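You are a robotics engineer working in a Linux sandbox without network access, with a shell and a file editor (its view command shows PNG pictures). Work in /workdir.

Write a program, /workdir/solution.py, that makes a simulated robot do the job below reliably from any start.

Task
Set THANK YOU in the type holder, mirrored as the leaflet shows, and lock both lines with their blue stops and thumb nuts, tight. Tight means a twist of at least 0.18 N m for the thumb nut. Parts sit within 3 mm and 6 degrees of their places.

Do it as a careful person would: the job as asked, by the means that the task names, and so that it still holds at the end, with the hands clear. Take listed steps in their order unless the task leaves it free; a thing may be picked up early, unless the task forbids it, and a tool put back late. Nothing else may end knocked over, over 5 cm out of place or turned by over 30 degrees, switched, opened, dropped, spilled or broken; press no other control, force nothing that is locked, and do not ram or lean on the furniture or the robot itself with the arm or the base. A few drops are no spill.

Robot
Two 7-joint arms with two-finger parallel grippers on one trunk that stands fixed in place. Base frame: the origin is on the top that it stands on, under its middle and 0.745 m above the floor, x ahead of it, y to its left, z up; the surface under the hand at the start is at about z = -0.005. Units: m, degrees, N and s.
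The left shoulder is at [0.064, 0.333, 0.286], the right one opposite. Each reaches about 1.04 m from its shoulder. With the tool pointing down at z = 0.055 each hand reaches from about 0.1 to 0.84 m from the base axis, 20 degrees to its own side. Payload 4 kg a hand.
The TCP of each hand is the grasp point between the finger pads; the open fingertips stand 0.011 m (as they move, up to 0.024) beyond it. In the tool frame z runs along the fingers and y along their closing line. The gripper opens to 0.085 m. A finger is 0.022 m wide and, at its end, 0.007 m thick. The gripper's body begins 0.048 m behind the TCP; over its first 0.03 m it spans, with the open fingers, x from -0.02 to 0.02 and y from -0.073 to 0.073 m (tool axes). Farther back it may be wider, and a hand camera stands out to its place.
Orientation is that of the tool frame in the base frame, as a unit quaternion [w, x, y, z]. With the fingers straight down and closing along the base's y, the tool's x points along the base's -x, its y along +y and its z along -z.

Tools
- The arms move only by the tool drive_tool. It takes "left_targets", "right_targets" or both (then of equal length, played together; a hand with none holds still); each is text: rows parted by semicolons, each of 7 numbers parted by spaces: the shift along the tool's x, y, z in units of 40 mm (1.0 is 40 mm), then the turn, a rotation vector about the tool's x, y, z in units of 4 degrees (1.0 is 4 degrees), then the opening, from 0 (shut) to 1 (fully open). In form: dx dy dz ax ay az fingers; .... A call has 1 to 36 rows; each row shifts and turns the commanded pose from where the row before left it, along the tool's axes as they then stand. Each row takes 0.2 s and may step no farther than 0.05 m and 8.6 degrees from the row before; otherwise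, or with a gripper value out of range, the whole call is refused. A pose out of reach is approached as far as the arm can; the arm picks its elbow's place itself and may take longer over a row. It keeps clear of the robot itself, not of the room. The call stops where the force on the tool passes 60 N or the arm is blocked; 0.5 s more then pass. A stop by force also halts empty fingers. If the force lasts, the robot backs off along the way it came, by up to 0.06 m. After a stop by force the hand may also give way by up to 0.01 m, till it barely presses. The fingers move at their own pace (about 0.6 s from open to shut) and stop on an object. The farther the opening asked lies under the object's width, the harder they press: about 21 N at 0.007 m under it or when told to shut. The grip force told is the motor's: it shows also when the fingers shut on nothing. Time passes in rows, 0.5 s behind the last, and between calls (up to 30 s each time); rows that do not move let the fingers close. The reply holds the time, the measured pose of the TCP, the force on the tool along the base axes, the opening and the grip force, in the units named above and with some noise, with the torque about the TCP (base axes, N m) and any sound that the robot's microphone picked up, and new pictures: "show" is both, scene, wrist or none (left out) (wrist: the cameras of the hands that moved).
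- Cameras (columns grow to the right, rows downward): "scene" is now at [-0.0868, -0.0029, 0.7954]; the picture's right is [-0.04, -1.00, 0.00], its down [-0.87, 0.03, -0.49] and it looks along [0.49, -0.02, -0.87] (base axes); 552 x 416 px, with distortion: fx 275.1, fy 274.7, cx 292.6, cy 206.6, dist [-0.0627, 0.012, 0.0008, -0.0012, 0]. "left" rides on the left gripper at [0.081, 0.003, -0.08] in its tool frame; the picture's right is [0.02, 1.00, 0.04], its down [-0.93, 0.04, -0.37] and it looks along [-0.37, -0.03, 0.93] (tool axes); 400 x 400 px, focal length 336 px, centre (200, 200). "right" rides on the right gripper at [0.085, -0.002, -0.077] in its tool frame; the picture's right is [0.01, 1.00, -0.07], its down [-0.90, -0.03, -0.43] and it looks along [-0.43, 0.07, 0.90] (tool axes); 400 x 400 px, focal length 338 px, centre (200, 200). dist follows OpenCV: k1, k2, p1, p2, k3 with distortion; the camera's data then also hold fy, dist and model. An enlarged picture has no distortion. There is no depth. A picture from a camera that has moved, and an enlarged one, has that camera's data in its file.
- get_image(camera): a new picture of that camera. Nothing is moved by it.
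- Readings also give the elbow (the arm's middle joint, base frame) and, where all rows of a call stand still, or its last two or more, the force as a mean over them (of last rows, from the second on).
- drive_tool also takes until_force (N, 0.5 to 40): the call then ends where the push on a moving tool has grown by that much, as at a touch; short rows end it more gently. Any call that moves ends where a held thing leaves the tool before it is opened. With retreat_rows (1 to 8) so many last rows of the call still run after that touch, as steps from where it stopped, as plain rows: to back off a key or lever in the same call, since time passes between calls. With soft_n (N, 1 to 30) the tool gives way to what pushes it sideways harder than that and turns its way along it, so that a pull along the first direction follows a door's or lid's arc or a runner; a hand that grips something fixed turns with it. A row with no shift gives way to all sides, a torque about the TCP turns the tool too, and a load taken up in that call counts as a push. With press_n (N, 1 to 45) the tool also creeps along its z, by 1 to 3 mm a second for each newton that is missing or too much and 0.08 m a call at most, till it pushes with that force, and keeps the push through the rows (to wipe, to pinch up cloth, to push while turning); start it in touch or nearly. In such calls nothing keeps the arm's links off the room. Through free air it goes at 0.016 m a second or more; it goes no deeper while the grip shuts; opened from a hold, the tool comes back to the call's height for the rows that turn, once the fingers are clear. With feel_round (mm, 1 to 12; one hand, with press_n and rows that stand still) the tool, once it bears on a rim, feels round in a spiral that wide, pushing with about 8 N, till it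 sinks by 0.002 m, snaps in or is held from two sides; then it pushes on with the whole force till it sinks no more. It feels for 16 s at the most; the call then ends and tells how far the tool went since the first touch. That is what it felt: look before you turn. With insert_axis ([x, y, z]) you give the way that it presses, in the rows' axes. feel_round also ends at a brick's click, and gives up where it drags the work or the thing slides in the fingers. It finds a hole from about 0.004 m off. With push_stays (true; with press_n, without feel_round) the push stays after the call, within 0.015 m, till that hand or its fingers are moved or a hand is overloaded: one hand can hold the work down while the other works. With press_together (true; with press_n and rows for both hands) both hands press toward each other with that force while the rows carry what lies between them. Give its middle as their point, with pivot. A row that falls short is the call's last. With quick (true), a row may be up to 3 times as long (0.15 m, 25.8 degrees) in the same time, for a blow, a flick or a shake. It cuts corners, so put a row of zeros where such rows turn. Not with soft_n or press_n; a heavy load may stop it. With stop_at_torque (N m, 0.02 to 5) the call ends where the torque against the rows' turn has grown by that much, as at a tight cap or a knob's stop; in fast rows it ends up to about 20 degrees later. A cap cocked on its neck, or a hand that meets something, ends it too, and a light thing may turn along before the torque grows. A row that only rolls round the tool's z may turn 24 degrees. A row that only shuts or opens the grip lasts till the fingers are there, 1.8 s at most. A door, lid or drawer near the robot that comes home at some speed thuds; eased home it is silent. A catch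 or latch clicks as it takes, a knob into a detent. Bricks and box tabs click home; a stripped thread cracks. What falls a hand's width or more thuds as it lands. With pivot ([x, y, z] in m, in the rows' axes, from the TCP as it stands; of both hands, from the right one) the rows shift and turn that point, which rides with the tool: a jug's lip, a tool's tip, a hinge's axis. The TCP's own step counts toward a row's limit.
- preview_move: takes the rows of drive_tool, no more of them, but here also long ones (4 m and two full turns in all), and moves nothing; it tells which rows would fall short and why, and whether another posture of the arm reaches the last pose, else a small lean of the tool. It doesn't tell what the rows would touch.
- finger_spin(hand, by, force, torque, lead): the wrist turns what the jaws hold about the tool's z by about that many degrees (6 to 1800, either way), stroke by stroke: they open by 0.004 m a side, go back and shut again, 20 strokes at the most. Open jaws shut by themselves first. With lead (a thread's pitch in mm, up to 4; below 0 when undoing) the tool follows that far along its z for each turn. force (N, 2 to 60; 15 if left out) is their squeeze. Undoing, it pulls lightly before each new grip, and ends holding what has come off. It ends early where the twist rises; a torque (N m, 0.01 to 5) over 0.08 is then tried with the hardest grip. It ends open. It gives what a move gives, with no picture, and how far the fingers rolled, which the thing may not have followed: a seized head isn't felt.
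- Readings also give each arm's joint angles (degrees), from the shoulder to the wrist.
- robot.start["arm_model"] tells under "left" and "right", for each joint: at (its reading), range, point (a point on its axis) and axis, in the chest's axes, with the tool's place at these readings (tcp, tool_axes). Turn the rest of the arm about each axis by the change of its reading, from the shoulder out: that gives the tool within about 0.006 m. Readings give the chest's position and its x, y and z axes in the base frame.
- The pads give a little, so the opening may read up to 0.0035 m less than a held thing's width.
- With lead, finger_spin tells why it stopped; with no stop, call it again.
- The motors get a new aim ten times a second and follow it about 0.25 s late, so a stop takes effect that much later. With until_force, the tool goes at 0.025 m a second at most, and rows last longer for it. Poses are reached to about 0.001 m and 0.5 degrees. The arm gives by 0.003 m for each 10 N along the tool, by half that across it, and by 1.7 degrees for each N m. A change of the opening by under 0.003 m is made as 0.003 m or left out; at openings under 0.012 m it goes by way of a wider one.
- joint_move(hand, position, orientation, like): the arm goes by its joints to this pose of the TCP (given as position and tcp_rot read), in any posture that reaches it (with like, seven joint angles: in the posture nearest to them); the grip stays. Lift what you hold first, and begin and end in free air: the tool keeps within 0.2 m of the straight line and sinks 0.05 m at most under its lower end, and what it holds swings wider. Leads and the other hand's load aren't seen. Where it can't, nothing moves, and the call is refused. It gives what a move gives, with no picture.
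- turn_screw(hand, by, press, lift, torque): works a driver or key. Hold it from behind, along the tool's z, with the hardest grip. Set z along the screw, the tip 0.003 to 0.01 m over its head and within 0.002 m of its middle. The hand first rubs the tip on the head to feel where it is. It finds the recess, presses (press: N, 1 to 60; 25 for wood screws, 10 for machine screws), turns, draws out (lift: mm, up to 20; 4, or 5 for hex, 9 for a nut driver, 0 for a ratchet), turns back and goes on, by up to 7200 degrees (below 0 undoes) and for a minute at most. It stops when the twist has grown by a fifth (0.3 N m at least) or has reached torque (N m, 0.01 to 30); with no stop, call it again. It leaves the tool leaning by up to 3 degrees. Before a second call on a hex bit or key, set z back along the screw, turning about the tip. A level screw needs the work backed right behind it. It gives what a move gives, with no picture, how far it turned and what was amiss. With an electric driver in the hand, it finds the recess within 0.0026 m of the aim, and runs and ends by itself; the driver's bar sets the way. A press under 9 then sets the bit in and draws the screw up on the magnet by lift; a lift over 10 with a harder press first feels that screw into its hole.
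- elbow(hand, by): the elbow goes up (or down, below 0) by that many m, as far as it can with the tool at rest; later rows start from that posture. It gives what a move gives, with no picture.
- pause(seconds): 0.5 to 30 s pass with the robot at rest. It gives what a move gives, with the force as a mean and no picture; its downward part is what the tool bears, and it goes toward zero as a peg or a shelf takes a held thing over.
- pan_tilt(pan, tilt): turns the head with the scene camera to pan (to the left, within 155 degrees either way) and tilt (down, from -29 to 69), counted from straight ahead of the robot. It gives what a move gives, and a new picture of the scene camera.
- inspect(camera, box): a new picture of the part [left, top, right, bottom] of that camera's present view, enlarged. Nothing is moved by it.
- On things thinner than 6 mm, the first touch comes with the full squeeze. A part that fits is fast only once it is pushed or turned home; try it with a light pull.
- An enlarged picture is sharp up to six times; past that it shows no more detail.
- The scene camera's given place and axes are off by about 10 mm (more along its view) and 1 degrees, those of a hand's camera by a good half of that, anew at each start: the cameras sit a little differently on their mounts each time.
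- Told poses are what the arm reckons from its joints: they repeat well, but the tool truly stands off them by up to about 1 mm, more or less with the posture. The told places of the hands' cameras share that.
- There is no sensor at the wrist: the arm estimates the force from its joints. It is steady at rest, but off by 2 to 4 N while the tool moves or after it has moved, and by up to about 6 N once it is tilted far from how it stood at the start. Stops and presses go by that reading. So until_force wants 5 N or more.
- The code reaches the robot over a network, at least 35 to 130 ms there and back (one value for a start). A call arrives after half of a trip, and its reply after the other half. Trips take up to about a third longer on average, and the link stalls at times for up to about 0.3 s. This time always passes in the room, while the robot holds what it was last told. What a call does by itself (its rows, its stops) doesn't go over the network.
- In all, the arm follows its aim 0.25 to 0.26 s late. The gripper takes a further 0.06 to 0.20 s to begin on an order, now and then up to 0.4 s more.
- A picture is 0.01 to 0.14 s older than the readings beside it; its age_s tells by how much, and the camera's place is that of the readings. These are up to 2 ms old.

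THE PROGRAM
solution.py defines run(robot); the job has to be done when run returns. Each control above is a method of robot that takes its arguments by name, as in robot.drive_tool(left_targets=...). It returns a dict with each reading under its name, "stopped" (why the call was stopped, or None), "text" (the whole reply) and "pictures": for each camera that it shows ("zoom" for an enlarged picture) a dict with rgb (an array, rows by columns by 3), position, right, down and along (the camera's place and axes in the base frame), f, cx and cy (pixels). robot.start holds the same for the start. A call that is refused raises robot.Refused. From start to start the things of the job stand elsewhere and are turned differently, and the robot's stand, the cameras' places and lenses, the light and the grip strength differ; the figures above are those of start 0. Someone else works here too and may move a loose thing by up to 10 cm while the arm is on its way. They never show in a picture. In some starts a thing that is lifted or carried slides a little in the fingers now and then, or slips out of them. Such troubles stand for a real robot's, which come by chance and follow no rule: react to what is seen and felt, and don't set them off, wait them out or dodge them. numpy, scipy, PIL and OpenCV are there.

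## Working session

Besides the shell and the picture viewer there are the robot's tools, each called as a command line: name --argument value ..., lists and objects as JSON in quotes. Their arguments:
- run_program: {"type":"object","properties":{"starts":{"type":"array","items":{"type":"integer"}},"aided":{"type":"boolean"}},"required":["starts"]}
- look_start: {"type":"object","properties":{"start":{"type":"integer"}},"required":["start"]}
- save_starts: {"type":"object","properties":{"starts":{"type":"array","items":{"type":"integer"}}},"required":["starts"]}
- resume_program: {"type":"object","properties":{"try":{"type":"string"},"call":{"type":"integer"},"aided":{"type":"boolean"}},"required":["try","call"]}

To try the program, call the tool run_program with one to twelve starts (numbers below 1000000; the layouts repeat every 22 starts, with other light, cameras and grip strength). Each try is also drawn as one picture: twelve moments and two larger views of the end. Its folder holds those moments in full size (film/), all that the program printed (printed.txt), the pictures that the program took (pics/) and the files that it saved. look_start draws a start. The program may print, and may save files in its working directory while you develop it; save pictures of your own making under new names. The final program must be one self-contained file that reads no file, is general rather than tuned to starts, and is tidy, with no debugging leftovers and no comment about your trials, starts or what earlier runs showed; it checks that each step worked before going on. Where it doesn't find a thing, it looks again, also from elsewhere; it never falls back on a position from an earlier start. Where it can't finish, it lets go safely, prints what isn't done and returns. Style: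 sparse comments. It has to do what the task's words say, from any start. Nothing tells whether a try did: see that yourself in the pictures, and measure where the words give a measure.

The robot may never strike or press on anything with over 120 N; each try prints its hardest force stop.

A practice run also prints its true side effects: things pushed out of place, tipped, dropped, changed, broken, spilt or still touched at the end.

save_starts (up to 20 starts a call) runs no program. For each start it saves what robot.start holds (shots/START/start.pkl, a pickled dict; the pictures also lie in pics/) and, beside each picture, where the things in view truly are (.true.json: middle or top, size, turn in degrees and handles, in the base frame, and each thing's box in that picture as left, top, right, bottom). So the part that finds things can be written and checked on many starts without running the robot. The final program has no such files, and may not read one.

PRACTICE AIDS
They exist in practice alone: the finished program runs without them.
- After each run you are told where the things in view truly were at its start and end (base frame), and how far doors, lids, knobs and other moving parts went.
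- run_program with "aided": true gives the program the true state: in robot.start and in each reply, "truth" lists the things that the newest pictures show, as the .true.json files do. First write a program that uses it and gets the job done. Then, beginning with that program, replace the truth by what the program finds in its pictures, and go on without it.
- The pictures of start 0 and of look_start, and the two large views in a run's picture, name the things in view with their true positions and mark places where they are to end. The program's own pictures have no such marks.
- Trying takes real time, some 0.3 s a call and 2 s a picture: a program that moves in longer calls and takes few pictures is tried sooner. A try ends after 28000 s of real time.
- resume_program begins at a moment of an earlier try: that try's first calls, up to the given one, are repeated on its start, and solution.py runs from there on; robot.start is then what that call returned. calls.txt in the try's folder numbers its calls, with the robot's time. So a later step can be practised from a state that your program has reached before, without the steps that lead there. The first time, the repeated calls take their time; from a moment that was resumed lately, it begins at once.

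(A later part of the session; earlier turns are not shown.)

```bash
cd /workdir && cat dev/src/i_look.py
```

```text
# ---------------------------------------------------------------- looking round

class Unfinished(Exception):
    """The job cannot go on."""


class Scout:
    """Moves the arms through free air and finds out where things are."""

    def __init__(self, robot):
        self.robot = robot
        self.arms = [Arm(robot, "left"), Arm(robot, "right")]
        self.world = World(self.arms)
        self.arm = None

    def get_ready(self):
        """Lifts both hands over everything on the table."""
        for arm in self.arms:
            polar = to_polar(arm.base, arm.aim)
            polar[2] = max(polar[2], TALLEST + 0.08)
            arm.drive([from_polar(arm.base, polar)])
            polar[1:3] = 0.4, TALLEST + 0.15
            arm.drive([from_polar(arm.base, polar)], gap=0.03)
            polar[3:] = 0
            arm.take_posture(from_polar(arm.base, polar + [20 * arm.sign, 0, 0, 0, 0, 0]))

    def use(self, arm):
        """Makes an arm the working one, with the other out of its way."""
        if arm is not self.arm:
            self.arm = self.arms[arm is self.arms[0]]
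            self.travel(from_polar(self.arm.base, [110 * self.arm.sign, 0.4, TALLEST + 0.15, 0, 0, 0]))
            self.arm = arm
        if arm.holder is None and self.world.slots:
            self.calibrate()

    def travel(self, goal, load=None):
        """Goes through free air to a pose. A shoulder that has wound itself round is first
        turned back, where the upper arm stands upright."""
        arm = self.arm
        if abs(arm.joints[2]) > 90:
            swing = arm.sign * np.clip(arm.sign * to_polar(arm.base, arm.aim)[0], -30, 110)
            upright = from_polar(arm.base, [swing, 0.31, TALLEST + 0.15, 0, 0, 0])
            with suppress(Setback, self.robot.Refused):
                self.follow_route(upright, load)
                arm.take_posture(upright)
        self.follow_route(goal, load)

    def follow_route(self, goal, load):
        arm = self.arm
        route = plan_route(arm.base, arm.aim, goal, self.world.obstacles(arm), max(arm.gap, arm.opening), load)
        if route is None:
            raise Setback("there is no clear way")
        for first in range(0, len(route), 30):
            arm.drive(route[first:first + 30])
            arm.raise_elbow()

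    def stands(self, target, distances):
        """Safe tool poses that look at a point, their cameras' poses and the costs of going there."""
        arm, obstacles = self.arm, self.world.obstacles(self.arm)
        tools = np.concatenate([viewpoints(arm, target, distance) for distance in distances])
        cameras = tools @ arm.mount()
        cost = strain(arm.base, tools) + 100 * abs(length(cameras[:, :3, 3] - target) - distances[0])
        cost += 0.08 * abs(to_polar(arm.base, tools) - to_polar(arm.base, arm.aim))[:, 5] + 0.1 * lean_of(tools)
        safe = (np.isfinite(cost) & (obstacles.arm_clearance(arm.base, tools, arm.gap) > 0.03)
                & (obstacles.clearance(tools, finger_balls(arm.gap)[::5]) > 0.025))
        return tools[safe], cameras[safe], cost[safe]

    def look(self, target, distances, direction=-Z, heading=None, size=0.02):
        """Points the hand's camera at a target, as nearly along a direction as it can."""
        tools, cameras, cost = self.stands(target, distances)
        cost += np.degrees(np.arccos(np.clip(unit(target - cameras[:, :3, 3]) @ unit(direction), -1, 1)))
        if heading is not None and len(tools):
            cost += 0.6 * abs(to_polar(self.arm.base, tools)[:, 5] - heading)
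        clear = (k for k in np.argsort(cost) if not screened(
            target + size * CUBE[1::3], cameras[k, :3, 3], self.world.screens(self.arm, tools[k])).any())
        for k in itertools.islice(clear, 4):
            with suppress(Setback):
                self.travel(tools[k])
                return True
        return False

    def photo(self):
        return self.arm.photo().behind(self.world.screens(self.arm, self.arm.pose))

    def close_up(self, point, radius=0.045):
        arm, world = self.arm, self.world
        walls = moved(shifted(arm.holder, -1.5 * MM * Z), world.holder_model.boxes)
        return arm.close_up(point, radius).behind(world.screens(arm, arm.pose) + walls)

    def scene_views(self):
        yield View(self.robot.get_image(camera="scene")["pictures"]["scene"])
        for pan in (0, -60, 60, -120, 120):
            yield View(self.robot.pan_tilt(pan=pan, tilt=60)["pictures"]["scene"])

    def find_holder(self, first_view):
        model = holder_model(USUAL_SCALE)
        for scene in itertools.chain([first_view], self.scene_views()):
            for likeness, pose in spot_holder(scene, [0.25, 0, 0.012], 0.7, 0.004):
                middle = apply(pose, HOLDER_MIDDLE)
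                if likeness < 0.45:
                    continue
                self.use(min(self.arms, key=lambda arm: abs(length(middle - arm.base) - 0.42)))
                if self.look(middle, [0.48, 0.52], size=0.04):
                    view = self.photo()
                    found = track_holder(view, model, spot_holder(view, middle, 0.06, 0.002)[0][1])
                    if found.share > 0.7:
                        middle = view.at_height(apply(found.pose, HOLDER_MIDDLE), middle[2])
                        self.world.holder = frame(middle, turn(Z, bearing(found.pose[:, 0]))) @ frame(-HOLDER_MIDDLE)
                        return
        raise Unfinished("the type holder was not found")

    def find_leaflet(self):
        """Looks beside the holder for the leaflet, which stands tall, and gives the pictures."""
        for side in turn(Z, [0, 180, 90, -90]):
            axes, views = self.world.holder[:3, :3] @ side, []
            for along in (-0.08, 0.02, 0.12):
                target = apply(self.world.holder, HOLDER_MIDDLE) + axes @ [along, 0.25, 0.12]
                if self.look(target, [0.5, 0.45, 0.4], axes @ [0, 0.6, -1], size=0.06):
                    views.append(self.photo())
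            if self.note_leaflet(views, 0, 0.02):
                return views
        return []

    def note_leaflet(self, views, table, margin):
        for view in views:
            view.correct(self.arm.fix)
        found = find_leaflet(views, table)
        if found:
            self.world.leaflet = [(pose, half + margin) for pose, half in leaflet_boxes(*found)]
        return found

    def calibrate(self):
        """Learns how the working arm's camera truly sits, from views of the holder and the fingers."""
        arm, world, shots = self.arm, self.world, []
        arm.gap = 0.035
        for heading, distance, aside, slant in ((-85, 0.24, (0.03, 0), (0, 0)), (-45, 0.32, (-0.05, 0), (0.35, 0)),
                                                (0, 0.24, (0, -0.03), (-0.5, 0)), (0, 0.24, (0, 0), (0.3, 0)),
                                                (45, 0.32, (0.06, 0), (0, 0.4)), (85, 0.24, (-0.02, 0), (0, 0))):
            target = apply(world.holder, HOLDER_MIDDLE + [*aside, 0])
            if self.look(target, [distance, distance + 0.05], world.holder[:3, :3] @ [*slant, -1], heading):
                shots.append((self.photo().behind(world.part_boxes()), arm.pose, arm.opening))
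        holder, scale, finger = world.holder, world.scale, None
        for with_fingers in (False, False, True, True):
            if with_fingers:
                offset = np.median([finger_offset(*shot) for shot in shots], 0)
                if length(offset) < 3 * MM:
                    finger = apply(inverse(arm.told_mount), PAD), apply(inverse(arm.mount()), PAD + offset)
            sightings = [(view, track_holder(view, holder_model(scale), holder)) for view, _, _ in shots]
            sightings = [pair for pair in sightings if pair[1].share > 0.68]
            if len(sightings) < 2:
                raise Setback("the holder does not show clearly")
            arm.fix, holder, scale = fit_camera(sightings, holder, scale, bool(world.slots), finger)
            for view, _, _ in shots:
                view.correct(arm.fix)
        arm.holder = holder
        return scale

    def get_bearings(self):
        world = self.world
        first_view = next(self.scene_views())
        self.get_ready()
        self.find_holder(first_view)
        leaflet_views = self.find_leaflet()
        world.table = 0.05
        world.scale = retry(self.calibrate, 2)
        world.holder, world.holder_model = self.arm.holder, holder_model(world.scale)
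        world.table = world.holder[2, 3] - BODY_HEIGHT * world.scale * MM
        self.note_leaflet(leaflet_views, world.table, 0.003)
        world.shapes = make_shapes(world.scale)
        world.slots = make_slots(world.shapes, world.scale)
        world.map = TableMap(apply(world.holder, HOLDER_MIDDLE) * [1, 1, 0] + world.table * Z)
        self.survey(world.all_found, self.likely_cells(), 0.42)

    def likely_cells(self, beyond=0.0):
        """Weights for the search: high on the stretch of table along the holder."""
        world = self.world
        x, y, _ = np.moveaxis(apply(inverse(world.holder), world.map.cells) - HOLDER_MIDDLE, -1, 0)
        weights = np.where((abs(x) < 0.46) & (abs(y + 0.03) < 0.24), 1.2 - world.map.range, beyond)
        fixed = Obstacles(-1, world.leaflet, world.rods(self.arm))
        return weights * (world.map.range < 0.64) * (fixed.distance(world.map.cells + 0.01 * Z) > 0.02)

    def survey(self, satisfied, weights, distance):
        """Looks over the weighted cells of the table for parts, till it is satisfied."""
        cells, weights = self.world.map.cells[::2, ::2] + 0.012 * Z, weights[::2, ::2].copy()
        skipped, doubtful = np.zeros(weights.shape, bool), []
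        self.arm.gap = 0.02
        for _ in range(16):
            demand = ndimage.gaussian_filter(weights, 5, mode="constant") * (weights > 0) * ~skipped
            if satisfied() or demand.max() < 0.004:
                break
            target = cells[np.unravel_index(np.argmax(demand), demand.shape)]
            skipped |= length(cells - target) < 0.05
            if self.overlook(target, distance, cells[weights > 0], weights[weights > 0]):
                view = self.photo()
                self.world.map.update(view)
                self.world.board = self.world.map.board()
                weights[view.sees(cells[..., None, :] + 0.018 * CUBE[1::6], 8).all(-1)] = 0
                for point in small_things(view, target):
                    if not satisfied() and sum(length(point - other) < 0.015 for other in doubtful) < 2:
                        doubtful += [point] * self.examine(view, point)
        return satisfied()

    def overlook(self, target, distance, cells, weights):
        """Goes where the camera has the target and as many other cells as possible in view."""
        tools, cameras, cost = self.stands(target, [distance, 0.8 * distance])
        local = apply(inverse(cameras), cells)
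        u, v = local[..., 0] / local[..., 2], local[..., 1] / local[..., 2]
        steep = unit(cameras[:, None, :3, 3] - cells)[..., 2] > 0.7
        worth = weights * (0.2 + np.exp(-(length(cells - target) / 0.15) ** 2))
        covered = (abs(u) < 0.52) & (v > -0.52) & (v < 0.15) & steep
        gains = {k: (covered[k] & ~screened(cells, cameras[k, :3, 3], self.world.screens(self.arm, tools[k])))
                 @ worth / (60 + cost[k]) for k in np.argsort(-(covered @ worth) / (60 + cost))[:120]}
        for k in sorted(gains, key=gains.get, reverse=True)[:3]:
            if gains[k] > 0:
                with suppress(Setback):
                    self.travel(tools[k])
                    return True
        return False

    def examine(self, view, point):
        """Looks closely at something new, notes it if it is a part, and tells if it stays doubtful."""
        world = self.world
        known = any(length(view.at_height(part.place, point[2]) - point) < part.shape.half.max() + 6 * MM
                    for part in world.parts)
        on_base = any(max(abs(point - arm.base)[:2]) < 0.055 for arm in self.arms)
        if known or world.over_holder(point, -0.012) or on_base or length(point - world.holder[:3, 3]) > 0.7:
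            return False
        if not view.sees(point + 0.01 * CUBE[1::6]).all():
            return False
        return not self.note(self.identify([self.close_up(point)], point))

    def identify(self, views, point, expected=None, names=None):
        """The part near a point. The holder's edges can mimic a block, but it is darker."""
        world, view = self.world, views[0]
        rim = apply(world.holder, [(x * MM, y * MM * world.scale, 0) for x in range(-150, 1, 5) for y in (-43, -9, 9, 43)])
        shades = view.rectified(rim[None])[0][0].mean(-1)[view.sees(rim + MM * Z)]

        def plausible(part):
            if part.shape.name in BLOCK_WIDTHS and world.over_holder(part.place, 0.005) and len(shades) > 5:
                if np.percentile(part.shape.colours(view, part.pose).mean(-1), 20) < 1.2 * np.median(shades) + 4:
                    return False
            return part.shape.has_colour(view, part.pose)

        part = recognise(views, point, [world.shapes[name] for name in names or world.shapes], plausible, expected)
        if part:
            part.pose = world.grounded(part, view, 3 * MM if len(views) > 1 else 12 * MM)
            if Obstacles(-1, moved(world.holder, world.holder_model.boxes[:-2])).distance(part.place) < MM:
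                return None
        return part

    def note(self, part):
        """Adds a part to those known, in place of what was thought to be there."""
        world = self.world
        if not part or any(slot.part and length(slot.part.place - part.place) < 8 * MM for slot in world.slots):
            return None
        for other in world.loose_parts():
            if length((other.place - part.place)[:2]) < 0.012:
                world.parts.remove(other)
        world.parts.append(part)
        return part

    def forget(self, part):
        if part in self.world.parts:
            self.world.parts.remove(part)

    def read_letter(self, part):
        """Looks from its sides at a letter whose face was not seen, and gives what is known then."""
        eyes = []
        sides = [sign * axis for axis in part.pose[:3, 2::-1].T if abs(axis[2]) < 0.5 for sign in (1, -1)]
        for side in sides:
            if self.look(part.place, [0.22, 0.26, 0.32], -Z - side, size=0.01):
                view = self.close_up(part.place).behind(self.world.part_boxes(part))
                found = self.identify([view], part.place, names=LETTERS)
                if found and found.legible:
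                    self.forget(part)
                    return self.note(found)
                eyes.append(unit(view.eye - part.place))
        if abs(part.pose[2, 2]) < 0.5 and any(eye @ part.pose[:3, 2] > 0.3 for eye in eyes):
            turned = part.pose @ frame(axes=turn(X if abs(part.pose[2, 0]) < 0.5 else Y, [90, 180, 270]))
            part.pose = min(turned, key=lambda pose: max(eye @ pose[:3, 2] for eye in eyes))
        part.circled = True
        return part

    def find(self, shape, last_seen):
        """A loose part of that shape, or else a letter that could be it."""
        world = self.world

        def candidates():
            loose = world.loose_parts()
            return ([part for part in loose if part.shape is shape and part.legible]
                    or [part for part in loose if not part.legible and shape.name in LETTERS])

        def enough():
            return len(candidates()) >= sum(slot.shape is shape and not slot.part for slot in world.slots)

        searches = self.searches(enough, last_seen)
        near = world.holder[:3, 3] if last_seen is None else last_seen
        while enough() or any(searches) or candidates():
            part = min(candidates(), key=lambda part: (
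                part.circled, round(abs(part.shape.half[0] - shape.half[0]) / MM), length(part.place - near)))
            if part.legible or part.circled:
                return part
            self.read_letter(part)
        raise Unfinished(f"no {shape.name} was found")

    def search_holder(self, found, near):
        """Looks for parts lying on the holder. Its own edges mimic them, but not from two sides."""
        world = self.world
        points = apply(world.holder, np.outer([-20, -60, -100, -140], X * MM) + 8 * MM * Z)
        for point in sorted(points, key=lambda point: length(point - near)):
            views = [self.close_up(point, 0.06).behind(world.part_boxes()) for slant in (-0.3, 0.3)
                     if not found() and self.look(point, [0.22, 0.26], world.holder[:3, :3] @ [slant / 2, slant, -1])]
            for spot in point + CUBE[1::3] * [0.013, 0.026, 0] @ world.holder[:3, :3].T:
                part = views and not found() and self.identify(views, spot)
                if part and part.shape.rate(views, part.pose).share > 0.5:
                    self.note(part)
        return found()

    def searches(self, found, last_seen):
        """Ever wider searches for a missing part."""
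        world = self.world
        if last_seen is not None:
            if world.over_holder(last_seen, 0.02):
                yield self.search_holder(found, last_seen)
            yield self.survey(found, self.likely_cells(1) * (length(world.map.cells - last_seen) < 0.16), 0.36)
        yield self.survey(found, self.likely_cells(0.2), 0.42)
        yield self.search_holder(found, world.holder[:3, 3])
        for arm in sorted(self.arms, key=lambda arm: arm is not self.arm):
            self.use(arm)
            for part in world.loose_parts():
                if not found() and self.look(part.place, [0.22, 0.28]):
                    self.note(self.identify([self.close_up(part.place)], part.place))
            yield self.survey(found, self.likely_cells(0.2), 0.32)

    def holder_in(self, view):
        """The holder's pose as a close-up from the working arm shows it."""
        holder = self.arm.holder
        fits = [self.world.holder_model.fit([view], holder @ frame(shift * MM), [1.5, 1.5, 0.1, 0, 0, 0.1], (4, 3, 2))
                for shift in CUBE[1::3] * 1.2]
        best = max(fits, key=merit_of)
        return best.pose if best.share > 0.45 else holder

    def check_slot(self, slot, view):
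        """Whether a close-up shows the slot's part sitting in its place."""
        world = self.world
        place = self.holder_in(view.behind(world.part_boxes())) @ slot.present_pose()
        starts = [shifted(place, shift * MM * place[:3, 0]) for shift in (0, -1.2, 1.2)]
        views = [view.behind(world.part_boxes(slot.part))]
        found = max((slot.shape.fit(views, start, [2, 2, 0.1, 0.2, 0.2, 4]) for start in starts), key=merit_of)
        askew = angle_between(found.pose, place) * (slot.shape.name != "nut")
        stopped = any(other.shape.name == "stop" for other in world.filled(slot.line))
        leeway = 2.7 * MM if stopped else 1.9 * MM
        return found.share > 0.55 and length(found.place - place[:3, 3]) < leeway and askew < 4.5


def retry(step, times):
    for _ in range(times - 1):
        with suppress(Setback):
            return step()
    return step()
```

```bash
cd /workdir && cat dev/src/g_arm.py dev/src/f_room.py dev/src/f_parts.py
```

```text
# ---------------------------------------------------------------- motion

CRUISE = 0.09
DETOURS = sorted(itertools.product((0, 0.03, 0.07, 0.12, 0.2, 0.28), (0, -0.06, 0.06, -0.14, 0.14, -0.25)),
                 key=lambda detour: detour[0] + abs(detour[1]))


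class Setback(Exception):
    """A step did not work; it may be tried again."""


class Arm:
    """One arm, with the pose last commanded (aim) and its latest readings."""

    def __init__(self, robot, side):
        self.robot, self.side = robot, side
        self.sign = 1 if side == "left" else -1
        self.base = np.array(robot.start["arm_model"][side]["point"][0]) * [1, 1, 0]
        self.read(robot.start)
        self.aim, self.gap = self.pose, min(self.opening, FULL_GAP)
        picture = robot.start["pictures"].get(side) or robot.get_image(camera=side)["pictures"][side]
        self.lens = View(picture)
        self.told_mount = inverse(self.pose) @ self.lens.told
        self.fix = np.eye(4)
        self.holder = None

    def read(self, reply):
        def reading(name):
            return np.array(reply[f"{self.side}_{name}"], float)

        axes = Rotation.from_quat(np.roll(reading("tcp_rot"), -1)).as_matrix()
        self.pose = frame(reading("position"), axes)
        self.force, self.torque = reading("wrist_force"), reading("ft_torque")
        self.joints, self.elbow = reading("joint angles"), reading("elbow")
        self.opening = float(reading("opening"))
        return reply

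    def mount(self):
        return self.told_mount @ self.fix

    def rods(self):
        shoulder = self.base + SHOULDER_Z * Z
        wrist = apply(self.pose, -HAND * Z)
        return [(shoulder, self.elbow, 0.062), (self.elbow, wrist, 0.06),
                (wrist, apply(self.pose, -0.04 * Z), 0.09)]

    def rows(self, poses, step, swing):
        """Rows that lead from the aim through the poses, and the pose after each row."""
        rows, stations, here = [], [], self.aim
        for goal in poses:
            way = goal[:3, 3] - here[:3, 3]
            spin = Rotation.from_matrix(here[:3, :3].T @ goal[:3, :3]).as_rotvec()
            count = int(np.ceil(max(length(way) / step, np.degrees(length(spin)) / swing, 1)))
            for _ in range(count):
                shift = here[:3, :3].T @ way / count
                numbers = [*shift / 0.04, *np.degrees(spin) / count / 4, self.gap / FULL_GAP]
                rows.append(" ".join(f"{number:.5f}" for number in numbers))
                here = here @ nudge([*shift, *spin / count])
                stations.append(here)
        return rows, stations

    def drive(self, poses, step=0.035, swing=7.5, gap=None, touching=False, **options):
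        """Drives through the poses, and tells if it stopped at a touch. In free air the arm is
        left to settle, and the next move is reckoned from where it then stands."""
        if gap is not None:
            self.gap = float(np.clip(gap, 0, FULL_GAP))
        rows, stations = self.rows([*poses] + [poses[-1]] * (0 if touching else 2), step, swing)
        for first in range(0, len(rows), 36):
            targets = {f"{self.side}_targets": ";".join(rows[first:first + 36])}
            stopped = self.read(self.robot.drive_tool(**targets, **options))["stopped"]
            goal = stations[first:first + 36][-1]
            short = length((self.pose - goal)[:3, 3]) > 5 * MM or angle_between(self.pose, goal) > 2
            settled = short or first + 36 >= len(rows)
            self.aim = self.pose if stopped or settled and not touching else goal
            if stopped and options:
                return True
            if stopped or short and not touching:
                raise Setback(stopped or f"the {self.side} arm fell short")
        return False

    def set_gap(self, gap):
        self.drive([self.aim] * 2, gap=gap, touching=True)

    def raise_elbow(self):
        if abs(self.joints[2]) > 20:
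            rise = elbow_up(self.base, self.pose)[1][2] - self.elbow[2]
            if rise > 0.01:
                with suppress(self.robot.Refused):
                    self.read(self.robot.elbow(hand=self.side, by=rise))

    def take_posture(self, tool):
        """Goes by the joints to a pose, in the posture that the plans reckon with."""
        like = elbow_up(self.base, tool)[0] * [-self.sign, 1, 1, 1, self.sign, 1, self.sign]
        orientation = np.roll(Rotation.from_matrix(tool[:3, :3]).as_quat(), 1)
        reply = self.read(self.robot.joint_move(hand=self.side, position=tool[:3, 3].tolist(),
                                                orientation=orientation.tolist(), like=like.tolist()))
        self.aim = self.pose if reply["stopped"] else tool

    def photo(self):
        picture = self.robot.get_image(camera=self.side)["pictures"][self.side]
        return View(picture, self.fix, hand_screens(self.pose, self.opening))

    def close_up(self, point, radius=0.045):
        """An enlarged picture of the ball of that radius round a point."""
        lens = self.lens
        lens.told = self.pose @ self.told_mount
        lens.correct(self.fix)
        half = int(np.clip(radius * lens.pixels_per_m(point), lens.width / 12 + 1, lens.width / 2))
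        u, v = np.clip(lens.project(point), half, lens.width - half).astype(int).tolist()
        reply = self.robot.inspect(camera=self.side, box=[u - half, v - half, u + half, v + half])
        return View(reply["pictures"]["zoom"], self.fix, hand_screens(self.pose, self.opening))


def plan_route(base, start, goal, obstacles, gap, load=None):
    """The lowest clear way that rises from the start, swings round and sinks to the goal."""
    ends = to_polar(base, np.stack([start, goal]))
    tips = finger_balls(gap) if load is None else np.concatenate([finger_balls(gap), load])
    low = ends[:, 2].min()
    if length((goal - start)[:2, 3]) > 0.06:
        low = max(low, obstacles.table + CRUISE * (obstacles.table < 0.1))

    def clearance(tools):
        return np.minimum(obstacles.arm_clearance(base, tools, gap), obstacles.clearance(tools, tips))

    def leg(a, b, bulge=0.0):
        change, way = b - a, length((from_polar(base, b) - from_polar(base, a))[:3, 3])
        sweep = max(abs(change[0]) + length(change[3:5]), abs(change[0] + change[5]))
        shares = np.linspace(0, 1, int(max(sweep / 7, way / 0.03)) + 2)[1:]
        polar = a + np.outer(shares, change)
        polar[:, 1] += bulge * np.sqrt(np.sin(np.pi * shares).clip(0))
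        return list(polar) if change.any() else []

    def raised(height):
        return np.where(np.arange(6) == 2, np.maximum(ends, height), ends)

    def ways():
        for lift, bulge in DETOURS:
            up, down = raised(low + lift)
            yield leg(ends[0], up) + leg(up, down, bulge) + leg(down, ends[1])
        for lift, radius in itertools.product((0.1, 0.2, 0.33), (0.45, 0.3, 0.19)):
            up, down = raised(low)
            upright = raised(low + lift)
            upright[:, [1, 3, 4, 5]] = radius, 0, 0, np.copysign(80, ends[:, 5].sum())
            yield sum(itertools.starmap(leg, itertools.pairwise([ends[0], up, *upright, down, ends[1]])), [])

    at_ends = clearance(np.stack([start, goal])).min() - 2 * MM
    for needed in (0.02, 0.006):
        for polar in ways():
            tools = from_polar(base, polar)
            if np.all(clearance(tools) > min(needed, at_ends)) and np.all(abs(elbow_up(base, tools)[0][:, 5]) < 115):
                return [*tools[:-1], goal]
    return None


def viewpoints(arm, target, distance):
    """Tool poses of many headings and leans from which the hand's camera looks at a point."""
    leans = [np.eye(3)] + [turn(turn(Z, side) @ X, lean)
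                           for lean in (14, 28, 42) for side in range(0, 360, 45)]
    headings = pointing_down(bearing(target - arm.base) + np.arange(-140, 141, 20))
    axes = (np.array(leans)[:, None] @ headings).reshape(-1, 3, 3)
    return frame(target - axes @ apply(arm.mount(), distance * unit(Z - 0.08 * Y)), axes)



# ---------------------------------------------------------------- the surroundings

LEAFLET_LEAN, LEAFLET_ASPECT = 30.0, 0.73
BOARD_HEIGHT, TALLEST = 8 * MM, 0.3


def small_things(view, point):
    """Points at the height of the given one where something of a part's size stands out."""
    density = view.pixels_per_m(point)
    ground = cv2.medianBlur(view.rgb, 2 * int(0.035 * density) + 1)
    oddness = length(view.tones(0.9) - np.log(ground + np.float32(40)))
    bulk = cv2.GaussianBlur(np.clip(oddness / 0.15 - 0.7, 0, 1), (0, 0), 0.007 * density)
    peaks = (bulk >= ndimage.maximum_filter(bulk, int(0.03 * density))) & (bulk > 0.3)
    pixels = np.argwhere(peaks)[np.argsort(-bulk[peaks]), ::-1]
    return view.at_height(view.eye + view.rays(pixels), point[2])


class TableMap:
    """Where round the holder the table has been seen bare, and where the type board lies."""

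    STEP = 0.01

    def __init__(self, centre):
        self.cells = level_grid(centre, 0.66, self.STEP)
        self.range = length(self.cells - centre)
        self.bare, self.brown = np.zeros((2, *self.range.shape), bool)

    def update(self, view):
        seen = view.sees(self.cells)
        known = seen & (self.bare if self.bare.any() else abs(self.range - 0.17) < 0.05)
        if known.sum() < 60:
            return
        tones = sample(view.tones(1.5), view.project(self.cells))
        red, green, blue = np.moveaxis(tones - np.median(tones[known], 0), -1, 0)
        plain = (abs(red - green) < 0.05) & (abs(blue - green) < 0.08) & (abs(green) < 0.4)
        self.bare[seen] = plain[seen]
        self.brown[seen] = ((red - green > 0.08) & (red - blue > 0.1))[seen]

    def room(self):
        """How far the bare table reaches round each cell."""
        return ndimage.distance_transform_edt(self.bare) * self.STEP

    def board(self):
        labels, count = ndimage.label(ndimage.binary_opening(self.brown & (self.range < 0.5), np.ones((4, 4))))
        boxes = []
        for label in range(1, count + 1):
            patch = self.cells[labels == label]
            middle, sides, heading = cv2.minAreaRect(patch[:, :2].astype(np.float32))
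            if 0.07 < max(sides) < 0.3:
                x, y = np.array(sides) / 2 + 2 * MM
                pose = frame([*middle, patch[0, 2]], turn(Z, heading))
                boxes.append(box((-x, x), (-y, y), (0, BOARD_HEIGHT + 1.5 * MM), pose))
        return boxes


def printed_points(views):
    """Points in space whose marks are recognised in two of the pictures."""
    sift, points = cv2.SIFT_create(contrastThreshold=0.02), [np.zeros((0, 3))]
    marks = [(view, *sift.detectAndCompute(cv2.cvtColor(view.rgb, cv2.COLOR_RGB2GRAY), None)) for view in views]
    for (one, spots, looks), (two, others, likes) in itertools.combinations(marks, 2):
        if min(len(spots), len(others)) < 2 or length(one.eye - two.eye) < 0.04:
            continue
        pairs = [(spots[a.queryIdx].pt, others[a.trainIdx].pt)
                 for a, b in cv2.BFMatcher().knnMatch(looks, likes, k=2) if a.distance < 0.75 * b.distance]
        pairs = np.reshape(pairs, (-1, 2, 2))
        first, second = one.rays(pairs[:, 0]), two.rays(pairs[:, 1])
        normal = np.cross(first, second)
        reach = np.sum(np.cross(two.eye - one.eye, second) * normal, 1) / np.sum(normal ** 2, 1)
        meet = (abs(unit(normal) @ (two.eye - one.eye)) < 6 * MM) & (reach > 0.16)
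        points.append((one.eye + first * reach[:, None])[meet])
    return np.concatenate(points)


def find_leaflet(views, table):
    """The leaflet's frame (in the middle of its foot, x along it, y up the sheet) and width."""
    points = printed_points(views) - table * Z
    points = points[(points[:, 2] > 0.03) & (points[:, 2] < 0.33)]
    if len(points) < 25:
        return None
    sheets = turn(Z, np.arange(0, 360, 1.0)) @ turn(X, 90 - LEAFLET_LEAN)
    depths = sheets[:, :, 2] @ points.T
    middles = np.median(depths, 1, keepdims=True)
    support = np.exp(-((depths - middles) / 0.006) ** 2)
    best = np.argmax(support.sum(1))
    if support[best].sum() < 20:
        return None
    along, up, normal = sheets[best].T
    sheet = frame(middles[best] * (normal - up * normal[2] / up[2]) + table * Z, sheets[best])
    marks = points[support[best] > 0.3] @ along

    # The sheet is ruled into four by two panels under a title.
    xs, ys = np.median(marks) + np.arange(-0.45, 0.45, 2 * MM), np.arange(0.02, 0.4, 2 * MM)
    grid = apply(sheet, np.stack(np.broadcast_arrays(xs, ys[:, None], 0), -1))
    tones = [sample(view.tones(0.9), view.project(grid)) for view in views]
    seen = np.array([view.sees(grid) for view in views])

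    def ruled(order, within, axis):
        slopes = np.clip([length(cv2.Sobel(tone, -1, *order)) / 0.4 for tone in tones], 0, 1)
        clarity = np.sum(slopes * within, (0, axis)) / (within.sum((0, axis)) + 20)
        clarity = ndimage.gaussian_filter1d(clarity, 2)
        return clarity - ndimage.median_filter(clarity, 21)

    columns = ruled((1, 0), seen & (ys[:, None] < 0.27), 1)
    rows = ruled((0, 1), seen & (abs(xs - np.median(marks)) < 0.2), 2)
    middle, width = (v.reshape(-1, 1) for v in np.meshgrid(xs[100:-100:2], np.arange(0.33, 0.52, 0.004)))
    score = (np.interp(middle + width * np.linspace(-0.49, 0.49, 5), xs, columns) @ [2, 1, 1, 1, 2]
             + np.interp(width * [0.335, LEAFLET_ASPECT], ys, rows) @ [1, 2]
             + 6 * np.mean(abs(marks - middle) < width / 2, 1))
    return sheet @ frame(middle[np.argmax(score)] * X), width[np.argmax(score), 0]


def leaflet_boxes(sheet, width):
    """The sheet, and the stand behind it."""
    half, height = width / 2 + 0.012, width * LEAFLET_ASPECT + 0.015
    flat = sheet @ frame(axes=turn(X, LEAFLET_LEAN - 90))
    return [box((-half, half), (0, height), (-0.012, 0.002), sheet),
            box((-half + 0.012, half - 0.012), (0.005, 0.46 * width), (0, 0.005), flat)]


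# ---------------------------------------------------------------- the parts
# Sizes are nominal, in mm. A part's frame lies in its middle, with the holder's axes when set.

BODY_DEPTH, TYPE_HEIGHT, RELIEF, BLOCK_HEIGHT = 21.5, 22.0, 1.6, 19.0
STOP_LENGTH, STOP_HEAD, STOP_PLATE, STOP_HOLE = 46.5, 14.1, 8.0, -11.0
NUT_RADIUS, NUT_HEIGHT, THREAD_TURNS, THREAD_PITCH = 12.35, 12.0, 5, 1.0
BLOCK_WIDTHS = {"short spacing block": 10.0, "long spacing block": 26.0}

# Width and clockwise outline of each letter; outlines that start at x = 0 are mirrored there.
LETTERS = {
    "T": (15.2, "0,8 6,8 6,5 1.5,5 1.5,-8 0,-8"),
    "H": (16.6, "0,1.5 4.1,1.5 4.1,7.9 7.1,7.9 7.1,-7.9 4.1,-7.9 4.1,-1.5 0,-1.5"),
    "A": (18.8, "0,8 1.4,8 8.6,-8.1 5.3,-8.1 3.8,-5 0,-5; 0,-2 2.5,-2 0,3.6"),
    "N": (17.4, "7.6,7.9 7.6,-7.9 4.55,-7.9 4.55,3.3 -4.3,-7.9 -7.6,-7.9 -7.6,7.9 -4.55,7.9 "
                "-4.55,-3.3 4.3,7.9 7.6,7.9"),
    "K": (16.2, "7,7.9 7,-7.9 3.9,-7.9 3.9,-3 1.7,-1 -3.6,-8.1 -7.5,-8.1 -0.4,1.2 -7.7,8.1 "
                "-3.1,8.1 3.9,1.3 3.9,7.9 7,7.9"),
    "Y": (18.0, "0,1.5 5,8.1 7.9,8.1 7.9,6.8 1.55,-1.7 1.55,-8 0,-8"),
    "O": (18.4, "0,8.1 3,7.7 5.6,6.45 7.4,4.5 8.1,2.1 8.1,-2.1 7.4,-4.5 5.6,-6.45 3,-7.7 0,-8.1; "
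                "0,-5.05 2.2,-4.7 3.7,-4 5,-2.3 5,2.3 3.7,4 2.2,4.7 0,5.05"),
    "U": (17.0, "0,-4.9 1.7,-4.65 3.2,-3.85 4.4,-2.2 4.4,8 7.4,8 7.4,-2.2 6.75,-4.35 5.25,-6.15 "
                "2.8,-7.6 0,-8"),
}
LINES = (["short spacing block", *"THANK"], ["long spacing block", *"YOU"])
UPRIGHT = np.eye(3)
ON_A_SIDE = [turn(X, 90), turn(Y, 90), turn(X, -90), turn(Y, -90)]


def prism(profile):
    """The edges of a profile (x, z) drawn out to the depth of the type."""
    front, back = ([(x, y, z) for x, z in profile + profile[:1]] for y in (-BODY_DEPTH / 2, BODY_DEPTH / 2))
    return [front, back, *zip(front[1:], back[1:])]


def circle(x, z, radius):
    return turn(Z, np.linspace(0, 360, int(4 * radius) + 1)) @ [radius, 0, z] + x * X


class Shape(Model):
    """A kind of part: also how it can rest, and the turns that leave it looking the same."""

    def __init__(self, name, colour, lines, boxes, rests, symmetries, scale):
        super().__init__(lines, 1.6, scale, boxes)
        self.name, self.colour, self.rests = name, colour, rests
        self.symmetries = frame(axes=symmetries)
        self.hull = np.concatenate([apply(middle, half * CUBE) for middle, half in self.boxes])
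        self.half = self.hull.max(0)

    def foot(self, pose):
        return apply(pose, self.hull)[..., 2].min(-1)

    def colours(self, view, pose):
        inside = np.concatenate([apply(middle, half * CUBE * 0.6) for middle, half in self.boxes])
        return view.rectified(apply(pose, inside)[None])[0][0] + 4.0

    def has_colour(self, view, pose):
        red, _, blue = self.colours(view, pose).T
        warmth = np.log(red / blue)
        if self.colour == "blue":
            return np.median(warmth) < -0.35
        if self.colour == "brass":
            return np.percentile(warmth, 85) > 0.55
        return -0.3 < np.percentile(warmth, 25) < 0.5


def make_shapes(scale):
    def block(width, height):
        x, z = width / 2, height / 2
        return prism([(-x, -z), (x, -z), (x, z), (-x, z)]), [box((-x, x), across, (-z, z))]

    across, shapes = (-BODY_DEPTH / 2, BODY_DEPTH / 2), []
    for name, (width, text) in LETTERS.items():
        glyph = [np.array([[*point.split(","), TYPE_HEIGHT / 2 + RELIEF] for point in line.split()], float)
                 for line in text.split(";")]
        glyph += [line[::-1] * [-1, 1, 1] for line in glyph if line[0, 0] == 0]
        edges, boxes = block(width, TYPE_HEIGHT)
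        turns = turn(Z, [0, 180] if name in "HNO" else [0])
        rests = [UPRIGHT, *ON_A_SIDE[:4 // len(turns)], turn(X, 180)]
        shapes.append(Shape(name, "brass", {0: edges, -1: glyph}, boxes, rests, turns, scale))
    for name, width in BLOCK_WIDTHS.items():
        edges, boxes = block(width, BLOCK_HEIGHT)
        turns = [UPRIGHT, turn(Z, 180), turn(X, 180), turn(Y, 180)]
        shapes.append(Shape(name, "grey", {0: edges}, boxes, [UPRIGHT, *ON_A_SIDE[:2]], turns, scale))

    x, z = STOP_LENGTH / 2, BLOCK_HEIGHT / 2
    neck, plate = x - STOP_HEAD, STOP_PLATE - z
    edges = prism([(-x, -z), (x, -z), (x, z), (neck, z), (neck, plate), (-x, plate)])
    edges += [circle(STOP_HOLE, level, 3.8) for level in (plate, -z)]
    boxes = [box((neck, x), across, (-z, z)), box((-x, x), across, (-z, plate))]
    shapes.append(Shape("stop", "blue", {0: edges}, boxes, [UPRIGHT, *ON_A_SIDE, turn(Y, 199)], [UPRIGHT], scale))

    z = NUT_HEIGHT / 2
    edges = [circle(0, side * level, radius) for side in (1, -1) for level, radius in ((z, 11.7), (z - 0.9, 12.5))]
    bore = [circle(0, z, 3.45), circle(0, -z, 3.45)[::-1]]
    x, y, _ = turn(Z, 11.25) @ (NUT_RADIUS * X)
    boxes = [box((-x, x), (-y, y), (-z, z), frame(axes=axes)) for axes in turn(Z, np.arange(8) * 22.5)]
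    shapes.append(Shape("nut", "grey", {0: edges, -1: 2 * bore}, boxes, [UPRIGHT, ON_A_SIDE[1]],
                        turn(Z, np.arange(0, 360, 45)), scale))
    return {shape.name: shape for shape in shapes}


def settle(shape, views, pose, reaches=(7, 7, 5, 4, 3, 2)):
    """Fits a part from a rough pose: flat on a face, unless it clearly leans."""
    up = max(((rest @ twin[:3, :3])[2] for rest in shape.rests for twin in shape.symmetries),
             key=lambda axis: axis @ pose[2, :3])
    righting = Rotation.align_vectors([Z], [pose[:3, :3] @ up])[0].as_matrix()
    flat = shape.fit(views, frame(pose[:3, 3], righting @ pose[:3, :3]), [5, 5, 4, 0, 0, 6], reaches)
    leaning = shape.fit(views, pose, [5, 5, 4, 8, 8, 6], reaches)
    clearly = leaning.merit > 1.1 * flat.merit and up @ leaning.pose[2, :3] < np.cos(np.radians(4))
    return leaning if clearly else flat


def recognise(views, point, shapes, plausible, expected=None):
    """The part whose middle is near a point in close-ups, or None."""
    view = views[0]
    edges = EdgeMap(view, point, 16 * MM)

    def guesses(shape, rest):
        repeats = sum(rest[2] @ twin[:3, :3] @ rest[2] > 0.99 for twin in shape.symmetries)
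        poses = frame(point, turn(Z, np.arange(0, 360 / repeats, 6)) @ rest)
        tried = [edges.slide(shape, pose) for pose in poses]
        merits = np.array([guess.merit for guess in tried])
        peaks = np.flatnonzero(merits >= ndimage.maximum_filter1d(merits, 5, mode="wrap"))
        return [tried[k] for k in peaks if plausible(tried[k])]

    def fitted(guess, favour=1.0):
        part = settle(guess.shape, [view], guess.pose)
        if len(views) > 1:
            part = replace(settle(guess.shape, views, part.pose), share=part.share)
        part.merit *= favour * (1.12 if part.pose[2, 2] > 0.99 else 1)
        part.legible = part.shape.colour != "brass" or unit(view.eye - part.place) @ part.pose[:3, 2] > 0.3
        return [part] if plausible(part) and abs(part.place[2] - point[2]) < 25 * MM else []

    found = []
    if expected:
        found = fitted(edges.slide(expected.shape, expected.pose), 1.1)
        for part in found:
            part.legible |= expected.legible
    for rests, number in ((slice(1), 6), (slice(1, None), 24)):
        if found and max(found, key=merit_of).share > 0.9:
            break
        ranked = [guess for shape in shapes for rest in shape.rests[rests] for guess in guesses(shape, rest)]
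        for guess in sorted(ranked, key=merit_of)[-number:]:
            found += fitted(guess)
    best = max(found, key=merit_of, default=None)
    return best if best and best.share > 0.62 and best.merit > 24 * len(views) else None
```

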